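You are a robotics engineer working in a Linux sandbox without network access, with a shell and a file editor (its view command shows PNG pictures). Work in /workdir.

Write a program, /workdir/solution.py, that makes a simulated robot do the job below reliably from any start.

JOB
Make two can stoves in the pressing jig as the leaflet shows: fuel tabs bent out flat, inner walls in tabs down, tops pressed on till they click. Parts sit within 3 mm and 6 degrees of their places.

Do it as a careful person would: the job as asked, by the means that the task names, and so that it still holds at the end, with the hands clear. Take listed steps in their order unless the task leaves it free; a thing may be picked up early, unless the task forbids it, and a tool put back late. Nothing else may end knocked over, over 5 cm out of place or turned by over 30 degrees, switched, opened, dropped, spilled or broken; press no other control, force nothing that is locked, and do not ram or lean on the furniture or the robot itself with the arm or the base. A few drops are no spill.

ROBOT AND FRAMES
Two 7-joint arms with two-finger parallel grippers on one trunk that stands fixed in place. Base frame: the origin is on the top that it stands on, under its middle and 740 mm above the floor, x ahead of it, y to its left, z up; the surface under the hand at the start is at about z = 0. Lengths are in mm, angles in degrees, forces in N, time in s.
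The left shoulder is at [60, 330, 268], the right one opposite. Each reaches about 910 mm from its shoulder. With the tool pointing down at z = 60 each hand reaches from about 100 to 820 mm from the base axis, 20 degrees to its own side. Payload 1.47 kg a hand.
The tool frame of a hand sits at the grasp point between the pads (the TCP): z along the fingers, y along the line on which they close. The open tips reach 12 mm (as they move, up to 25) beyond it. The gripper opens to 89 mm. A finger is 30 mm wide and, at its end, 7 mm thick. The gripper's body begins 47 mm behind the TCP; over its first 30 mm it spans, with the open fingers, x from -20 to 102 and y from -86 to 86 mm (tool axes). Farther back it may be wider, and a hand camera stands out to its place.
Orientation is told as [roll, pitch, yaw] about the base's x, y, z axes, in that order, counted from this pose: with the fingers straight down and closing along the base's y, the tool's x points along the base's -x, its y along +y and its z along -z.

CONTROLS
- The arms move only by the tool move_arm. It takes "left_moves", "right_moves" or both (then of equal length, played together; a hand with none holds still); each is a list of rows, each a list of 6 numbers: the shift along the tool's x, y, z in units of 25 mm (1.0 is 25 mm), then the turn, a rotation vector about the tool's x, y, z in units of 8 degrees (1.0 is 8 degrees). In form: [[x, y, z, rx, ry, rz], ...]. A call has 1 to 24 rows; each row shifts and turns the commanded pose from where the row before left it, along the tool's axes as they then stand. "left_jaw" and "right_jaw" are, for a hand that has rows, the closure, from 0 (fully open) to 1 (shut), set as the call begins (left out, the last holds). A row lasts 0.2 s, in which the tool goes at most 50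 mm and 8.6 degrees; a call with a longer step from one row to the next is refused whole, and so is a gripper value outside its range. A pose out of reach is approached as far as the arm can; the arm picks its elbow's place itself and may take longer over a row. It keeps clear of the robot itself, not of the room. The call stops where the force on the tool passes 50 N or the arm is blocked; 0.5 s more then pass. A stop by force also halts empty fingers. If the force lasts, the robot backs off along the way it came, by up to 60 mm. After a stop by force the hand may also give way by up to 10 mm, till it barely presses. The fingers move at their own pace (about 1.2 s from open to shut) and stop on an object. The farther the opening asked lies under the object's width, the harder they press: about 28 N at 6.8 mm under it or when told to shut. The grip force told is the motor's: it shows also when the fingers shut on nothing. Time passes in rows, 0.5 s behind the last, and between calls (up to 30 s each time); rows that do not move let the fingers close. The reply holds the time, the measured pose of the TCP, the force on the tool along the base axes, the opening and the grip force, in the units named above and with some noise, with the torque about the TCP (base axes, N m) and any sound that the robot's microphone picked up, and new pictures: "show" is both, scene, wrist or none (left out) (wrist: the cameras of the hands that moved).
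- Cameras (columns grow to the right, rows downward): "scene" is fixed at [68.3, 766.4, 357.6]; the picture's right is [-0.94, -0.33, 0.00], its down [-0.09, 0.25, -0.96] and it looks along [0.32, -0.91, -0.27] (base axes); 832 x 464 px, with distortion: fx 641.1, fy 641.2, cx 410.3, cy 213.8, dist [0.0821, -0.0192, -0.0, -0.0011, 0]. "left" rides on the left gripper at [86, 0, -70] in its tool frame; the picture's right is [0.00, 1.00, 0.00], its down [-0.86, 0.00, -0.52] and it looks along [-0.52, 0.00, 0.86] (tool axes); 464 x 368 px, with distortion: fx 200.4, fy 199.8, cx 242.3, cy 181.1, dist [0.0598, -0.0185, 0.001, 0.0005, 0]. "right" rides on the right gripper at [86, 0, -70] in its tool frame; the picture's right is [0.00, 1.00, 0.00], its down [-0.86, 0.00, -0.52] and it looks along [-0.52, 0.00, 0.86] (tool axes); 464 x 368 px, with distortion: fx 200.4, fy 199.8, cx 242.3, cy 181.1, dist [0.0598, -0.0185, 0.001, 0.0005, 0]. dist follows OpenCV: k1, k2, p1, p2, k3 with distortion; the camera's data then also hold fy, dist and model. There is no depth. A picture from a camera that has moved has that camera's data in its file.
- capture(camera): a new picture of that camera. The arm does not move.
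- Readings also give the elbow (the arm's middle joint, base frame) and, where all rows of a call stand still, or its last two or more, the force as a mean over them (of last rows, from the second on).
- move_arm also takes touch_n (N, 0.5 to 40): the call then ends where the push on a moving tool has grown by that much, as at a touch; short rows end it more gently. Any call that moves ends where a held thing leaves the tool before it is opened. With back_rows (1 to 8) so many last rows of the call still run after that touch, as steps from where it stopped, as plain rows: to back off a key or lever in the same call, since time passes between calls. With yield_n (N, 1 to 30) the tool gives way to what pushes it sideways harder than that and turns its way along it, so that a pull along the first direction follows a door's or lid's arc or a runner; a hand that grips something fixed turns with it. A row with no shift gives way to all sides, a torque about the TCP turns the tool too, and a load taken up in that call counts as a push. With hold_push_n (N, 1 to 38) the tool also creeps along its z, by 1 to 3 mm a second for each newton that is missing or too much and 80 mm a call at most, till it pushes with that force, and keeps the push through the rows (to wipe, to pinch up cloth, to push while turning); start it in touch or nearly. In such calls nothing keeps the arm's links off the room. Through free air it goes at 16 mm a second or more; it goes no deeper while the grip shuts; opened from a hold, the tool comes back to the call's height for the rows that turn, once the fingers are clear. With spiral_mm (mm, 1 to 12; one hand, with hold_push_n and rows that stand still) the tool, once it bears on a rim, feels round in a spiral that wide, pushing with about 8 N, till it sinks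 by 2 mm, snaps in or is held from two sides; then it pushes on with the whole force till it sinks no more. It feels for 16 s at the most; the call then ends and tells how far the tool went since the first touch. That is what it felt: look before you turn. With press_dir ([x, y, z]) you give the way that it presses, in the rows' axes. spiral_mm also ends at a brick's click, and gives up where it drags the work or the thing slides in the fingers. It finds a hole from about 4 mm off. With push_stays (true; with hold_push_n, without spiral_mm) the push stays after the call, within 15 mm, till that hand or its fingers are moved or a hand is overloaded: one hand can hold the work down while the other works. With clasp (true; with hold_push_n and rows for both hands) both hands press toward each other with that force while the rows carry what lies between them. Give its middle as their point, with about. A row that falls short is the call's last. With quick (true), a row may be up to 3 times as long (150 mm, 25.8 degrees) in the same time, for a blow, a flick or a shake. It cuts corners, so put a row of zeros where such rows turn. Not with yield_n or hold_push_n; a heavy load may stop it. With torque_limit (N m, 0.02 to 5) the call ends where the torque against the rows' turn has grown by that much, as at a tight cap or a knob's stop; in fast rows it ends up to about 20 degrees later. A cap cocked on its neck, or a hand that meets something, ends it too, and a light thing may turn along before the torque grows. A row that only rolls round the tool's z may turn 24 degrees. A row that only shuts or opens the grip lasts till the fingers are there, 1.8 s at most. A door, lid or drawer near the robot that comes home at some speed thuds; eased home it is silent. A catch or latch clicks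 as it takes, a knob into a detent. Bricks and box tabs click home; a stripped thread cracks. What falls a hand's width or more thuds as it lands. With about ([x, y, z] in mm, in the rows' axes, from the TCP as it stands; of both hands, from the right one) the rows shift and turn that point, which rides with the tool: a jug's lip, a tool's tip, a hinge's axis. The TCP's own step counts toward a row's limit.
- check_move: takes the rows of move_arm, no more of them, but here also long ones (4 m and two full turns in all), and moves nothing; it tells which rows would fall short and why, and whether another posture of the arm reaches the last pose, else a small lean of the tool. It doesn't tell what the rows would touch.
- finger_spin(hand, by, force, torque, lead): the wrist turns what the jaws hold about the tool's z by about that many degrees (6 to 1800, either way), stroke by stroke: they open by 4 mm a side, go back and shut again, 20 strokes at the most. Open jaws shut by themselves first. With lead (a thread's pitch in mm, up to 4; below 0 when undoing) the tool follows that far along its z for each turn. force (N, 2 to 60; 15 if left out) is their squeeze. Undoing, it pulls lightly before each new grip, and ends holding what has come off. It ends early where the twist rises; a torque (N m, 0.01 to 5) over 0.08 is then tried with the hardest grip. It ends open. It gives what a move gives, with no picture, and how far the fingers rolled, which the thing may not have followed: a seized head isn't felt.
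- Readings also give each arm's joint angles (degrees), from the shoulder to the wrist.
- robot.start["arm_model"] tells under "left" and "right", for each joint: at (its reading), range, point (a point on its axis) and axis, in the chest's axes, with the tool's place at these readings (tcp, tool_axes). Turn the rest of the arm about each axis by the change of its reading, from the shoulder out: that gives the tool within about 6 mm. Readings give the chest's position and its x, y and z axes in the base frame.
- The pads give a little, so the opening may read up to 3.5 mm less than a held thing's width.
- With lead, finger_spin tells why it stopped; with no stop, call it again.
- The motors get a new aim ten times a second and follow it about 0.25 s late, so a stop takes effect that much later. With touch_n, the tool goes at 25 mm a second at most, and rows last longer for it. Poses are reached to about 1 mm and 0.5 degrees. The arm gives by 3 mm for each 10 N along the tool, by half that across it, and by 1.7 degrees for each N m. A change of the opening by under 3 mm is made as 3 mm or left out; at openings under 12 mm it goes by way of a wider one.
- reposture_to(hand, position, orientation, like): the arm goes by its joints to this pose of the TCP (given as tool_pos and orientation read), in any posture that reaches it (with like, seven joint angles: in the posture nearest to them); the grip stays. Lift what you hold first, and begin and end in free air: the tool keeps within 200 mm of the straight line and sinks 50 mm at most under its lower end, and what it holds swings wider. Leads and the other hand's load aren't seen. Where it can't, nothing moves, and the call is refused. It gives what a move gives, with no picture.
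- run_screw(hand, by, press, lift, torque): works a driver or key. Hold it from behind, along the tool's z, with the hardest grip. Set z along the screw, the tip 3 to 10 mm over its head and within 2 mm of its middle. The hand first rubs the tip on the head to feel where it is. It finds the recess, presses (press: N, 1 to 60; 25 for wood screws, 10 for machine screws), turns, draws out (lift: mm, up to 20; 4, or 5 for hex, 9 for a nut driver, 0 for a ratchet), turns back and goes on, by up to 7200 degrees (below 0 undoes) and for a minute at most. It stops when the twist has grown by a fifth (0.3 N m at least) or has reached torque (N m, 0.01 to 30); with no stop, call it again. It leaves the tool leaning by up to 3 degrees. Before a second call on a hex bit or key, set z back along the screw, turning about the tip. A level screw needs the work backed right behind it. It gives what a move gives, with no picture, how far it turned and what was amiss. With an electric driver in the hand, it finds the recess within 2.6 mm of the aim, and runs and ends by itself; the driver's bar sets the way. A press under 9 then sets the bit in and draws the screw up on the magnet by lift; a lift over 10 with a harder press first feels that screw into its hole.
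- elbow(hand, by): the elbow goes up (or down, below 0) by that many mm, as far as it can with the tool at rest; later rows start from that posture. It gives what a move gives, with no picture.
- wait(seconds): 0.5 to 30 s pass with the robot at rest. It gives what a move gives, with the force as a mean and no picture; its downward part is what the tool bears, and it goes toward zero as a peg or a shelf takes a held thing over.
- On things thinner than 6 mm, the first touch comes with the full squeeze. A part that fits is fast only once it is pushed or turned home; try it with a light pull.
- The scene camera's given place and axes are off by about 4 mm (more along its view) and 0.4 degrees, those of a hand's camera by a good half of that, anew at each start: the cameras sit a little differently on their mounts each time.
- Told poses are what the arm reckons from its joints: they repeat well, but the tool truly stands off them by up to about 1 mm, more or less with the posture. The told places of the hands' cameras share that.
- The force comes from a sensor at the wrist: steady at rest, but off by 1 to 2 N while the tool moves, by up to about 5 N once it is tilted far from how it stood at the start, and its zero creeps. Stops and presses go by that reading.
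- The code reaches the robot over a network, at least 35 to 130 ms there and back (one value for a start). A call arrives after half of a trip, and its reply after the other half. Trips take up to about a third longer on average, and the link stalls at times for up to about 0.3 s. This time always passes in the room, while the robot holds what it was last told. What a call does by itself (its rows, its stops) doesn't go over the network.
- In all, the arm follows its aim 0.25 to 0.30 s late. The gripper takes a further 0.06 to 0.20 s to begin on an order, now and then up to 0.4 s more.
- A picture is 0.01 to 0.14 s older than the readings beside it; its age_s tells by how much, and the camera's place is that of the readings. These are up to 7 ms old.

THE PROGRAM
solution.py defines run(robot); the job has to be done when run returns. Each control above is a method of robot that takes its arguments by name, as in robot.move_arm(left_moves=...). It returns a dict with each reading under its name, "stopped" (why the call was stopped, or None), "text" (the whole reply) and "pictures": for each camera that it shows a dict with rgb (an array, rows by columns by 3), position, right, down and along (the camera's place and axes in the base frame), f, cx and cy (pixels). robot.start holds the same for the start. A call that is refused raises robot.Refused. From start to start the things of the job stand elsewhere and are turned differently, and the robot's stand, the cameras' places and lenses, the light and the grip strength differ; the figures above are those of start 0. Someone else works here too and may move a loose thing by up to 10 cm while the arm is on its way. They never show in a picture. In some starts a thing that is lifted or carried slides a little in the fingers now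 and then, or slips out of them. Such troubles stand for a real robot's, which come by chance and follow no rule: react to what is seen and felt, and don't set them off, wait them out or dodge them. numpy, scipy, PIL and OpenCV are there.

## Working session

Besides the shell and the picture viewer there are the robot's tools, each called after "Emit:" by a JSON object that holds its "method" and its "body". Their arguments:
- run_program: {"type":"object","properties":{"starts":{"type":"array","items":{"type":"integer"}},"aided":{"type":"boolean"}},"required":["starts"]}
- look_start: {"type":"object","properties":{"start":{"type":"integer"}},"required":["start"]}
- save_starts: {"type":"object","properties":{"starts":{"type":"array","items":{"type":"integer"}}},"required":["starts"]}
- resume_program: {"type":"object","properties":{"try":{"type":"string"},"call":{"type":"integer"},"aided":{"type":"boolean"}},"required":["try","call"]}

Start 0 reads:
clock: 0.0
left_tool_pos: [402.7, 228.7, 270.4]
left_orientation: [0.0, 0.0, 0.1]
left_contact_force: [0.0, 0.0, 0.0]
left_moment: [0.0, 0.0, 0.0]
left_width: 88.9
left_finger_force: 0.0
left_joint angles: [80.9, -40.7, -50.0, 130.7, -30.5, 79.8, -135.1]
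left_elbow: [73.1, 500.2, 512.0]
right_tool_pos: [378.4, -102.4, 299.4]
right_orientation: [0.0, 0.0, 0.0]
right_contact_force: [0.0, 0.0, 0.0]
right_moment: [0.0, 0.0, 0.0]
right_width: 88.9
right_finger_force: 0.1
right_joint angles: [47.7, -17.4, -10.5, 122.6, -3.2, 74.5, -141.5]
right_elbow: [41.2, -365.0, 563.2]
chest position: [-0.0, -0.2, 267.9]
chest axes: [[1.0, 0.0004, 0.0], [-0.0004, 1.0, 0.0], [0.0, 0.0, 1.0]]
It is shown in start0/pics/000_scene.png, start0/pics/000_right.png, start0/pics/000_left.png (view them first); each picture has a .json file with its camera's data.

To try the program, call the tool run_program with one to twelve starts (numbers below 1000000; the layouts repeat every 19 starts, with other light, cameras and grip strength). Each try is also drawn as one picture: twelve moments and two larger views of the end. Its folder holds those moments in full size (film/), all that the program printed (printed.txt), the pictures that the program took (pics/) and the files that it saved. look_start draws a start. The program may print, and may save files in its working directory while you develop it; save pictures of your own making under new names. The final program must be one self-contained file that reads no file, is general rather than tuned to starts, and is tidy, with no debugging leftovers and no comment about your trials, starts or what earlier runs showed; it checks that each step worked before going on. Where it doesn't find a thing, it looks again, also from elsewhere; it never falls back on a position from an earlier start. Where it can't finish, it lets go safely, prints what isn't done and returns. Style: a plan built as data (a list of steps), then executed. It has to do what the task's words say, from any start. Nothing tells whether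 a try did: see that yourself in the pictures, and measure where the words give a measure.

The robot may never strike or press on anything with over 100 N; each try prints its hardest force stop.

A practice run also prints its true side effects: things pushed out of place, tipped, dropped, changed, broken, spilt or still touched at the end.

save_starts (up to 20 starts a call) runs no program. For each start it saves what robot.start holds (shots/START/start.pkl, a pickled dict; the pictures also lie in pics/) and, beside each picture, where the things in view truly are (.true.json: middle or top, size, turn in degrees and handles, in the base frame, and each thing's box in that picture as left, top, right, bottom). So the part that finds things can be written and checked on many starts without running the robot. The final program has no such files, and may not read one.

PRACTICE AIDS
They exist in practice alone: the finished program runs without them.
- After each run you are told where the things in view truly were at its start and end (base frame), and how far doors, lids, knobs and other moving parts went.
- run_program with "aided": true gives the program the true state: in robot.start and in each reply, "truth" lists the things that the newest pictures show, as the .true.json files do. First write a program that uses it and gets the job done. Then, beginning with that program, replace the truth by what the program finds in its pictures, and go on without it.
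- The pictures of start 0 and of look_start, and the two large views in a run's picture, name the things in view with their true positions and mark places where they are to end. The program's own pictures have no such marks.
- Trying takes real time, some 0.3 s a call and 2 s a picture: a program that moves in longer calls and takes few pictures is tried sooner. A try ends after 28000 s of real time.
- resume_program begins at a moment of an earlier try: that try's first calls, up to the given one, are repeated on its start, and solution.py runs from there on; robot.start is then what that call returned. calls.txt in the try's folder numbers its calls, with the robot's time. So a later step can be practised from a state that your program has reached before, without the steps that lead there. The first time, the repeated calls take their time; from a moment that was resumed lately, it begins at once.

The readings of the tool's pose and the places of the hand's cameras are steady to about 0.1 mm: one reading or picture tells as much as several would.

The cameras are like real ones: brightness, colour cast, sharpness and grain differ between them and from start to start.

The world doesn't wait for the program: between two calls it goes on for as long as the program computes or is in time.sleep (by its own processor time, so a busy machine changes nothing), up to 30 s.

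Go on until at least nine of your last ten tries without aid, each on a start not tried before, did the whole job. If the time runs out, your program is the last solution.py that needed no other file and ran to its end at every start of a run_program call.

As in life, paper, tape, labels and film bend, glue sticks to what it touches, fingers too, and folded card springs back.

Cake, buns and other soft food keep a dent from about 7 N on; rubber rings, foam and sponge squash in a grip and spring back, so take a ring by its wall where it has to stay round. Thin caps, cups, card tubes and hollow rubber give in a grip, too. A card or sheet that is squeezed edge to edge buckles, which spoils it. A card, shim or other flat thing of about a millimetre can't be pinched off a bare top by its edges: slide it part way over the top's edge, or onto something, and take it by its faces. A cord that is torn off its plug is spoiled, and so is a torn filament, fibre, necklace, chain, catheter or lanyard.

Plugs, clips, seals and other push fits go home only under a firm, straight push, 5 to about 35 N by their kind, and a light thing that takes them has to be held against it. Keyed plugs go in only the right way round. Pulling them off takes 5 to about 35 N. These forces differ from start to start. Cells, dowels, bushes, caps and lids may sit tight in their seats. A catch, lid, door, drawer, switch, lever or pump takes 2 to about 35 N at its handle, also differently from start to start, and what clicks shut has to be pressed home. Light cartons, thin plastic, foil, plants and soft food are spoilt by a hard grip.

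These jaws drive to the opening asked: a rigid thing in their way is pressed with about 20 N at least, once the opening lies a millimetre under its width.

```bash
cd /workdir; ls -laR . | head -50; cat start0/pics/*.json; nproc; free -g
```

```text
.:
total 16
drwxr-xr-x  4 agent agent 4096 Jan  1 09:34 .
drwxr-xr-x 22 root  root  4096 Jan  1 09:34 ..
drwxr-xr-x  2 agent agent 4096 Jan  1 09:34 pics
drwxr-xr-x  3 agent agent 4096 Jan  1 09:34 start0

./pics:
total 8
drwxr-xr-x 2 agent agent 4096 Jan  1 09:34 .
drwxr-xr-x 4 agent agent 4096 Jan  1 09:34 ..

./start0:
total 12
drwxr-xr-x 3 agent agent 4096 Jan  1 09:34 .
drwxr-xr-x 4 agent agent 4096 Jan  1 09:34 ..
drwxr-xr-x 2 agent agent 4096 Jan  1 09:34 pics

./start0/pics:
total 1112
drwxr-xr-x 2 agent agent   4096 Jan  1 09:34 .
drwxr-xr-x 3 agent agent   4096 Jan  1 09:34 ..
-rw-r--r-- 1 agent agent    270 Jan  1  1970 000_left.json
-rw-r--r-- 1 agent agent 262925 Jan  1  1970 000_left.png
-rw-r--r-- 1 agent agent    267 Jan  1  1970 000_right.json
-rw-r--r-- 1 agent agent 271072 Jan  1  1970 000_right.png
-rw-r--r-- 1 agent agent    270 Jan  1  1970 000_scene.json
-rw-r--r-- 1 agent agent 577325 Jan  1  1970 000_scene.png
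{"position": [316.6, 228.4, 340.5], "right": [-0.0023, 1.0, -0.0003], "down": [0.8558, 0.0021, 0.5174], "along": [0.5174, 0.0009, -0.8558], "f": 200.4, "cx": 242.3, "cy": 181.1, "fy": 199.8, "dist": [0.0598, -0.0185, 0.001, 0.0005, 0], "model": "radial", "age_s": 0.027}{"position": [292.8, -102.9, 369.5], "right": [-0.0, 1.0, -0.0008], "down": [0.8554, 0.0004, 0.518], "along": [0.518, -0.0007, -0.8554], "f": 200.4, "cx": 242.3, "cy": 181.1, "fy": 199.8, "dist": [0.0598, -0.0185, 0.001, 0.0005, 0], "model": "radial", "age_s": 0.037}{"position": [68.3, 766.4, 357.6], "right": [-0.9432, -0.3323, 0.0], "down": [-0.0895, 0.2539, -0.9631], "along": [0.32, -0.9083, -0.2692], "f": 641.1, "cx": 410.3, "cy": 213.8, "fy": 641.2, "dist": [0.0821, -0.0192, -0.0, -0.0011, 0], "model": "radial", "age_s": 0.085}2
               total        used        free      shared  buff/cache   available
Mem:               3           0           3           0           0           3
Swap:              0           0           0
```

View /workdir/start0/pics/000_scene.png

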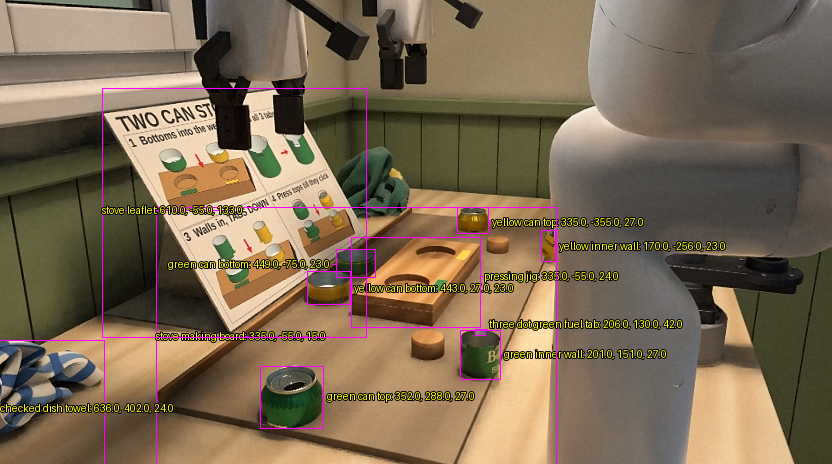

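View /workdir/start0/pics/000_right.png

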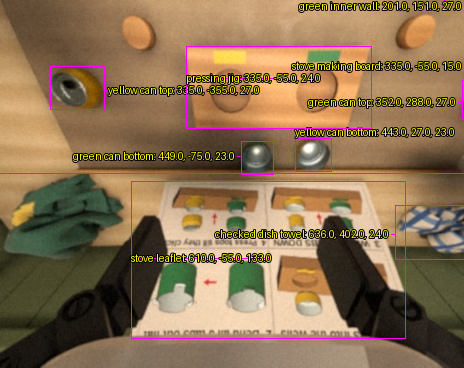

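View /workdir/start0/pics/000_left.png

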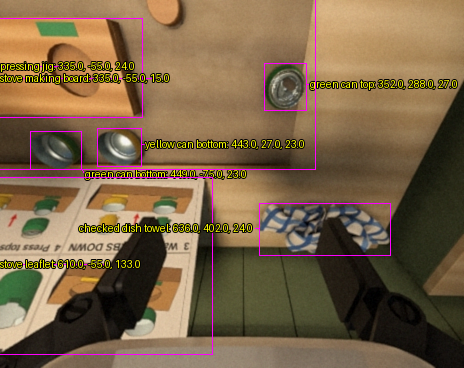

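Emit:
{"method": "save_starts", "body": {"starts": [0,1,2,3,4,5,6,7,8,9,10,11,12,13,14,15,16,17,18]}}

```text
shots/0: start.pkl, pics/000_scene.true.json, pics/000_right.true.json, pics/000_left.true.json
shots/1: start.pkl, pics/000_scene.true.json, pics/000_right.true.json, pics/000_left.true.json
shots/2: start.pkl, pics/000_scene.true.json, pics/000_right.true.json, pics/000_left.true.json
shots/3: start.pkl, pics/000_scene.true.json, pics/000_right.true.json, pics/000_left.true.json
shots/4: start.pkl, pics/000_scene.true.json, pics/000_right.true.json, pics/000_left.true.json
shots/5: start.pkl, pics/000_scene.true.json, pics/000_right.true.json, pics/000_left.true.json
shots/6: start.pkl, pics/000_scene.true.json, pics/000_right.true.json, pics/000_left.true.json
shots/7: start.pkl, pics/000_scene.true.json, pics/000_right.true.json, pics/000_left.true.json
shots/8: start.pkl, pics/000_scene.true.json, pics/000_right.true.json, pics/000_left.true.json
shots/9: start.pkl, pics/000_scene.true.json, pics/000_right.true.json, pics/000_left.true.json
shots/10: start.pkl, pics/000_scene.true.json, pics/000_right.true.json, pics/000_left.true.json
shots/11: start.pkl, pics/000_scene.true.json, pics/000_right.true.json, pics/000_left.true.json
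shots/12: start.pkl, pics/000_scene.true.json, pics/000_right.true.json, pics/000_left.true.json
shots/13: start.pkl, pics/000_scene.true.json, pics/000_right.true.json, pics/000_left.true.json
shots/14: start.pkl, pics/000_scene.true.json, pics/000_right.true.json, pics/000_left.true.json
shots/15: start.pkl, pics/000_scene.true.json, pics/000_right.true.json, pics/000_left.true.json
shots/16: start.pkl, pics/000_scene.true.json, pics/000_right.true.json, pics/000_left.true.json
shots/17: start.pkl, pics/000_scene.true.json, pics/000_right.true.json, pics/000_left.true.json
shots/18: start.pkl, pics/000_scene.true.json, pics/000_right.true.json, pics/000_left.true.json
```

```bash
cd /workdir; ls shots/0 shots/0/pics; for c in scene right left; do echo; echo == $c; python3 -m json.tool --compact shots/0/pics/000_$c.true.json; done; python3 -c "
import pickle
d=pickle.load(open('shots/0/start.pkl','rb'))
for k,v in d.items():
    if k=='pictures':
        for c,p in v.items(): print(c,{a:(b.shape if hasattr(b,'shape') else b) for a,b in p.items()})
    else: print(k,repr(v))
"
```

```text
shots/0:
pics
start.pkl

shots/0/pics:
000_left.json
000_left.png
000_left.true.json
000_right.json
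000_right.png
000_right.true.json
000_scene.json
000_scene.png
000_scene.true.json

== scene
{"time_s":0.0,"things":[{"name":"green can bottom","centre":[449.0,-75.0,23.0],"size":[60.0,60.0,27.0],"yaw":-59.0,"tilt":0,"foot_top_z":[9.0,36.0],"box":[336,249,375,277]},{"name":"green inner wall","centre":[201.0,151.0,27.0],"size":[43.0,43.0,36.0],"yaw":-97.0,"tilt":0,"foot_top_z":[9.0,45.0],"box":[460,330,500,379]},{"name":"yellow can bottom","centre":[443.0,27.0,23.0],"size":[60.0,60.0,27.0],"yaw":94.0,"tilt":0,"foot_top_z":[9.0,36.0],"box":[307,271,350,304]},{"name":"yellow inner wall","centre":[170.0,-256.0,23.0],"size":[43.0,43.0,36.0],"yaw":69.0,"tilt":17,"foot_top_z":[-2.0,49.0],"box":[541,230,555,261]},{"name":"green can top","centre":[352.0,288.0,27.0],"size":[57.0,57.0,35.0],"yaw":-124.0,"tilt":0,"foot_top_z":[9.0,44.0],"box":[260,366,323,428]},{"name":"yellow can top","centre":[335.0,-355.0,27.0],"size":[57.0,57.0,35.0],"yaw":-90.0,"tilt":0,"foot_top_z":[9.0,44.0],"box":[457,207,488,233]},{"name":"pressing jig","centre":[335.0,-55.0,24.0],"size":[250.0,110.0,30.0],"yaw":-90.0,"tilt":0,"foot_top_z":[9.0,39.0],"box":[351,237,480,327]},{"name":"stove making board","centre":[335.0,-55.0,15.0],"size":[740.0,300.0,29.0],"yaw":-90.0,"tilt":0,"foot_top_z":[0.0,29.0],"box":[156,207,556,470]},{"name":"stove leaflet","centre":[610.0,-55.0,133.0],"size":[420.0,193.0,265.0],"yaw":-90.0,"tilt":0,"foot_top_z":[0.0,265.0],"box":[102,88,366,337]},{"name":"three dot green fuel tab","centre":[206.0,130.0,42.0],"handles":[[207.0,129.0,43.0]],"moves":"turns","axis":[0.97,0.25,0.0],"pivot":[206.0,131.0,39.0],"now":25.0,"shut_open":[0.0,90.0],"box":[475,329,485,335]},{"name":"checked dish towel","centre":[636.0,402.0,24.0],"corners":[[638.0,540.0,13.0],[578.0,288.0,7.0],[643.0,268.0,16.0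],[680.0,562.0,11.0]],"top_z":69.0,"own_corners":[[645.0,270.0,1.0],[587.0,369.0,1.0],[707.0,518.0,1.0],[688.0,362.0,14.0]],"lies_open":0.19,"box":[-62,340,104,475]}]}

== right
{"time_s":0.0,"things":[{"name":"green can bottom","centre":[449.0,-75.0,23.0],"size":[60.0,60.0,27.0],"yaw":-59.0,"tilt":0,"foot_top_z":[9.0,36.0],"box":[241,141,273,174]},{"name":"green inner wall","centre":[201.0,151.0,27.0],"size":[43.0,43.0,36.0],"yaw":-97.0,"tilt":0,"foot_top_z":[9.0,45.0],"box":[427,-16,464,-7]},{"name":"yellow can bottom","centre":[443.0,27.0,23.0],"size":[60.0,60.0,27.0],"yaw":94.0,"tilt":0,"foot_top_z":[9.0,36.0],"box":[295,138,331,171]},{"name":"yellow inner wall","centre":[170.0,-256.0,23.0],"size":[43.0,43.0,36.0],"yaw":69.0,"tilt":17,"foot_top_z":[-2.0,49.0]},{"name":"green can top","centre":[352.0,288.0,27.0],"size":[57.0,57.0,35.0],"yaw":-124.0,"tilt":0,"foot_top_z":[9.0,44.0],"box":[462,80,489,119]},{"name":"yellow can top","centre":[335.0,-355.0,27.0],"size":[57.0,57.0,35.0],"yaw":-90.0,"tilt":0,"foot_top_z":[9.0,44.0],"box":[50,66,104,109]},{"name":"pressing jig","centre":[335.0,-55.0,24.0],"size":[250.0,110.0,30.0],"yaw":-90.0,"tilt":0,"foot_top_z":[9.0,39.0],"box":[186,46,371,128]},{"name":"stove making board","centre":[335.0,-55.0,15.0],"size":[740.0,300.0,29.0],"yaw":-90.0,"tilt":0,"foot_top_z":[0.0,29.0],"box":[-3,-14,488,173]},{"name":"stove leaflet","centre":[610.0,-55.0,133.0],"size":[420.0,193.0,265.0],"yaw":-90.0,"tilt":0,"foot_top_z":[0.0,265.0],"box":[131,181,405,338]},{"name":"three dot green fuel tab","centre":[206.0,130.0,42.0],"handles":[[207.0,129.0,43.0]],"moves":"turns","axis":[0.97,0.25,0.0],"pivot":[206.0,131.0,39.0],"now":25.0,"shut_open":[0.0,90.0]},{"name":"checked dish towel","centre":[636.0,402.0,24.0],"corners":[[638.0,540.0,13.0],[578.0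,288.0,7.0],[643.0,268.0,16.0],[680.0,562.0,11.0]],"top_z":69.0,"own_corners":[[645.0,270.0,1.0],[587.0,369.0,1.0],[707.0,518.0,1.0],[688.0,362.0,14.0]],"lies_open":0.19,"box":[395,205,489,259]}]}

== left
{"time_s":0.0,"things":[{"name":"green can bottom","centre":[449.0,-75.0,23.0],"size":[60.0,60.0,27.0],"yaw":-59.0,"tilt":0,"foot_top_z":[9.0,36.0],"box":[30,131,81,169]},{"name":"green inner wall","centre":[201.0,151.0,27.0],"size":[43.0,43.0,36.0],"yaw":-97.0,"tilt":0,"foot_top_z":[9.0,45.0]},{"name":"yellow can bottom","centre":[443.0,27.0,23.0],"size":[60.0,60.0,27.0],"yaw":94.0,"tilt":0,"foot_top_z":[9.0,36.0],"box":[97,128,141,166]},{"name":"yellow inner wall","centre":[170.0,-256.0,23.0],"size":[43.0,43.0,36.0],"yaw":69.0,"tilt":17,"foot_top_z":[-2.0,49.0]},{"name":"green can top","centre":[352.0,288.0,27.0],"size":[57.0,57.0,35.0],"yaw":-124.0,"tilt":0,"foot_top_z":[9.0,44.0],"box":[264,63,306,110]},{"name":"yellow can top","centre":[335.0,-355.0,27.0],"size":[57.0,57.0,35.0],"yaw":-90.0,"tilt":0,"foot_top_z":[9.0,44.0]},{"name":"pressing jig","centre":[335.0,-55.0,24.0],"size":[250.0,110.0,30.0],"yaw":-90.0,"tilt":0,"foot_top_z":[9.0,39.0],"box":[-3,18,142,117]},{"name":"stove making board","centre":[335.0,-55.0,15.0],"size":[740.0,300.0,29.0],"yaw":-90.0,"tilt":0,"foot_top_z":[0.0,29.0],"box":[-3,-15,315,169]},{"name":"stove leaflet","centre":[610.0,-55.0,133.0],"size":[420.0,193.0,265.0],"yaw":-90.0,"tilt":0,"foot_top_z":[0.0,265.0],"box":[-3,177,212,354]},{"name":"three dot green fuel tab","centre":[206.0,130.0,42.0],"handles":[[207.0,129.0,43.0]],"moves":"turns","axis":[0.97,0.25,0.0],"pivot":[206.0,131.0,39.0],"now":25.0,"shut_open":[0.0,90.0]},{"name":"checked dish towel","centre":[636.0,402.0,24.0],"corners":[[638.0,540.0,13.0],[578.0,288.0,7.0],[643.0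,268.0,16.0],[680.0,562.0,11.0]],"top_z":69.0,"own_corners":[[645.0,270.0,1.0],[587.0,369.0,1.0],[707.0,518.0,1.0],[688.0,362.0,14.0]],"lies_open":0.19,"box":[259,203,390,255]}]}
stopped None
text 'clock: 0.0\nleft_tool_pos: [402.7, 228.7, 270.4]\nleft_orientation: [0.0, 0.0, 0.1]\nleft_contact_force: [0.0, 0.0, 0.0]\nleft_moment: [0.0, 0.0, 0.0]\nleft_width: 88.9\nleft_finger_force: 0.0\nleft_joint angles: [80.9, -40.7, -50.0, 130.7, -30.5, 79.8, -135.1]\nleft_elbow: [73.1, 500.2, 512.0]\nright_tool_pos: [378.4, -102.4, 299.4]\nright_orientation: [0.0, 0.0, 0.0]\nright_contact_force: [0.0, 0.0, 0.0]\nright_moment: [0.0, 0.0, 0.0]\nright_width: 88.9\nright_finger_force: 0.1\nright_joint angles: [47.7, -17.4, -10.5, 122.6, -3.2, 74.5, -141.5]\nright_elbow: [41.2, -365.0, 563.2]\nchest position: [-0.0, -0.2, 267.9]\nchest axes: [[1.0, 0.0004, 0.0], [-0.0004, 1.0, 0.0], [0.0, 0.0, 1.0]]'
clock 0.0
left_tool_pos [402.7, 228.7, 270.4]
left_orientation [0.0, 0.0, 0.1]
left_contact_force [0.0, 0.0, 0.0]
left_moment [0.0, 0.0, 0.0]
left_width 88.9
left_finger_force 0.0
left_joint angles [80.9, -40.7, -50.0, 130.7, -30.5, 79.8, -135.1]
left_elbow [73.1, 500.2, 512.0]
right_tool_pos [378.4, -102.4, 299.4]
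right_orientation [0.0, 0.0, 0.0]
right_contact_force [0.0, 0.0, 0.0]
right_moment [0.0, 0.0, 0.0]
right_width 88.9
right_finger_force 0.1
right_joint angles [47.7, -17.4, -10.5, 122.6, -3.2, 74.5, -141.5]
right_elbow [41.2, -365.0, 563.2]
chest position [-0.0, -0.2, 267.9]
chest axes [[1.0, 0.0004, 0.0], [-0.0004, 1.0, 0.0], [0.0, 0.0, 1.0]]
scene {'position': (3,), 'right': (3,), 'down': (3,), 'along': (3,), 'f': 641.1, 'cx': 410.3, 'cy': 213.8, 'fy': 641.2, 'dist': (5,), 'model': 'radial', 'age_s': 0.085, 'rgb': (464, 832, 3)}
right {'position': (3,), 'right': (3,), 'down': (3,), 'along': (3,), 'f': 200.4, 'cx': 242.3, 'cy': 181.1, 'fy': 199.8, 'dist': (5,), 'model': 'radial', 'age_s': 0.037, 'rgb': (368, 464, 3)}
left {'position': (3,), 'right': (3,), 'down': (3,), 'along': (3,), 'f': 200.4, 'cx': 242.3, 'cy': 181.1, 'fy': 199.8, 'dist': (5,), 'model': 'radial', 'age_s': 0.027, 'rgb': (368, 464, 3)}
arm_model {'left': {'at': [80.91, -40.68, -49.98, 130.73, -30.5, 79.83, -135.09], 'range': [[-175.0, 175.0], [-116.0, 118.0], [-175.0, 175.0], [-3.0, 181.0], [-175.0, 175.0], [-95.0, 178.0], [-175.0, 175.0]], 'point': [[60.0, 330.0, 0.0], [60.0, 330.0, 0.0], [29.8, 518.6, 222.2], [73.6, 499.7, 244.2], [348.9, 281.8, 249.3], [348.9, 281.8, 249.3], [402.9, 228.3, 152.2]], 'axis': [[0.0, 0.0, -1.0], [0.9875, 0.1579, 0.0], [0.1029, -0.6437, -0.7583], [0.5433, 0.675, -0.4992], [-0.6986, 0.6933, 0.1772], [0.7045, 0.7098, 0.0004], [0.0001, -0.0006, 1.0]], 'slides': [False, False, False, False, False, False, False], 'tcp': [402.8, 228.4, 2.5], 'tool_axes': [[-1.0, -0.0021, 0.0001], [-0.0021, 1.0, 0.0006], [-0.0001, 0.0006, -1.0]]}, 'right': {'at': [47.66, -17.39, -10.5, 122.62, -3.24, 74.49, -141.5], 'range': [[-175.0, 175.0], [-116.0, 118.0], [-175.0, 175.0], [-3.0, 181.0], [-175.0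, 175.0], [-95.0, 178.0], [-175.0, 175.0]], 'point': [[60.0, -330.0, 0.0], [60.0, -330.0, 0.0], [1.0, -394.7, 279.6], [41.3, -364.8, 295.1], [318.5, -149.9, 278.2], [318.5, -149.9, 278.2], [378.1, -102.6, 181.3]], 'axis': [[0.0, 0.0, 1.0], [-0.7391, 0.6736, 0.0], [-0.2013, -0.2209, 0.9543], [-0.6096, 0.7909, 0.0545], [0.7543, 0.5998, -0.2669], [-0.6224, 0.7827, 0.0], [0.0005, 0.0003, -1.0]], 'slides': [False, False, False, False, False, False, False], 'tcp': [378.1, -102.5, 31.5], 'tool_axes': [[-1.0, 0.0001, -0.0005], [0.0001, 1.0, 0.0003], [0.0005, 0.0003, -1.0]]}}
```

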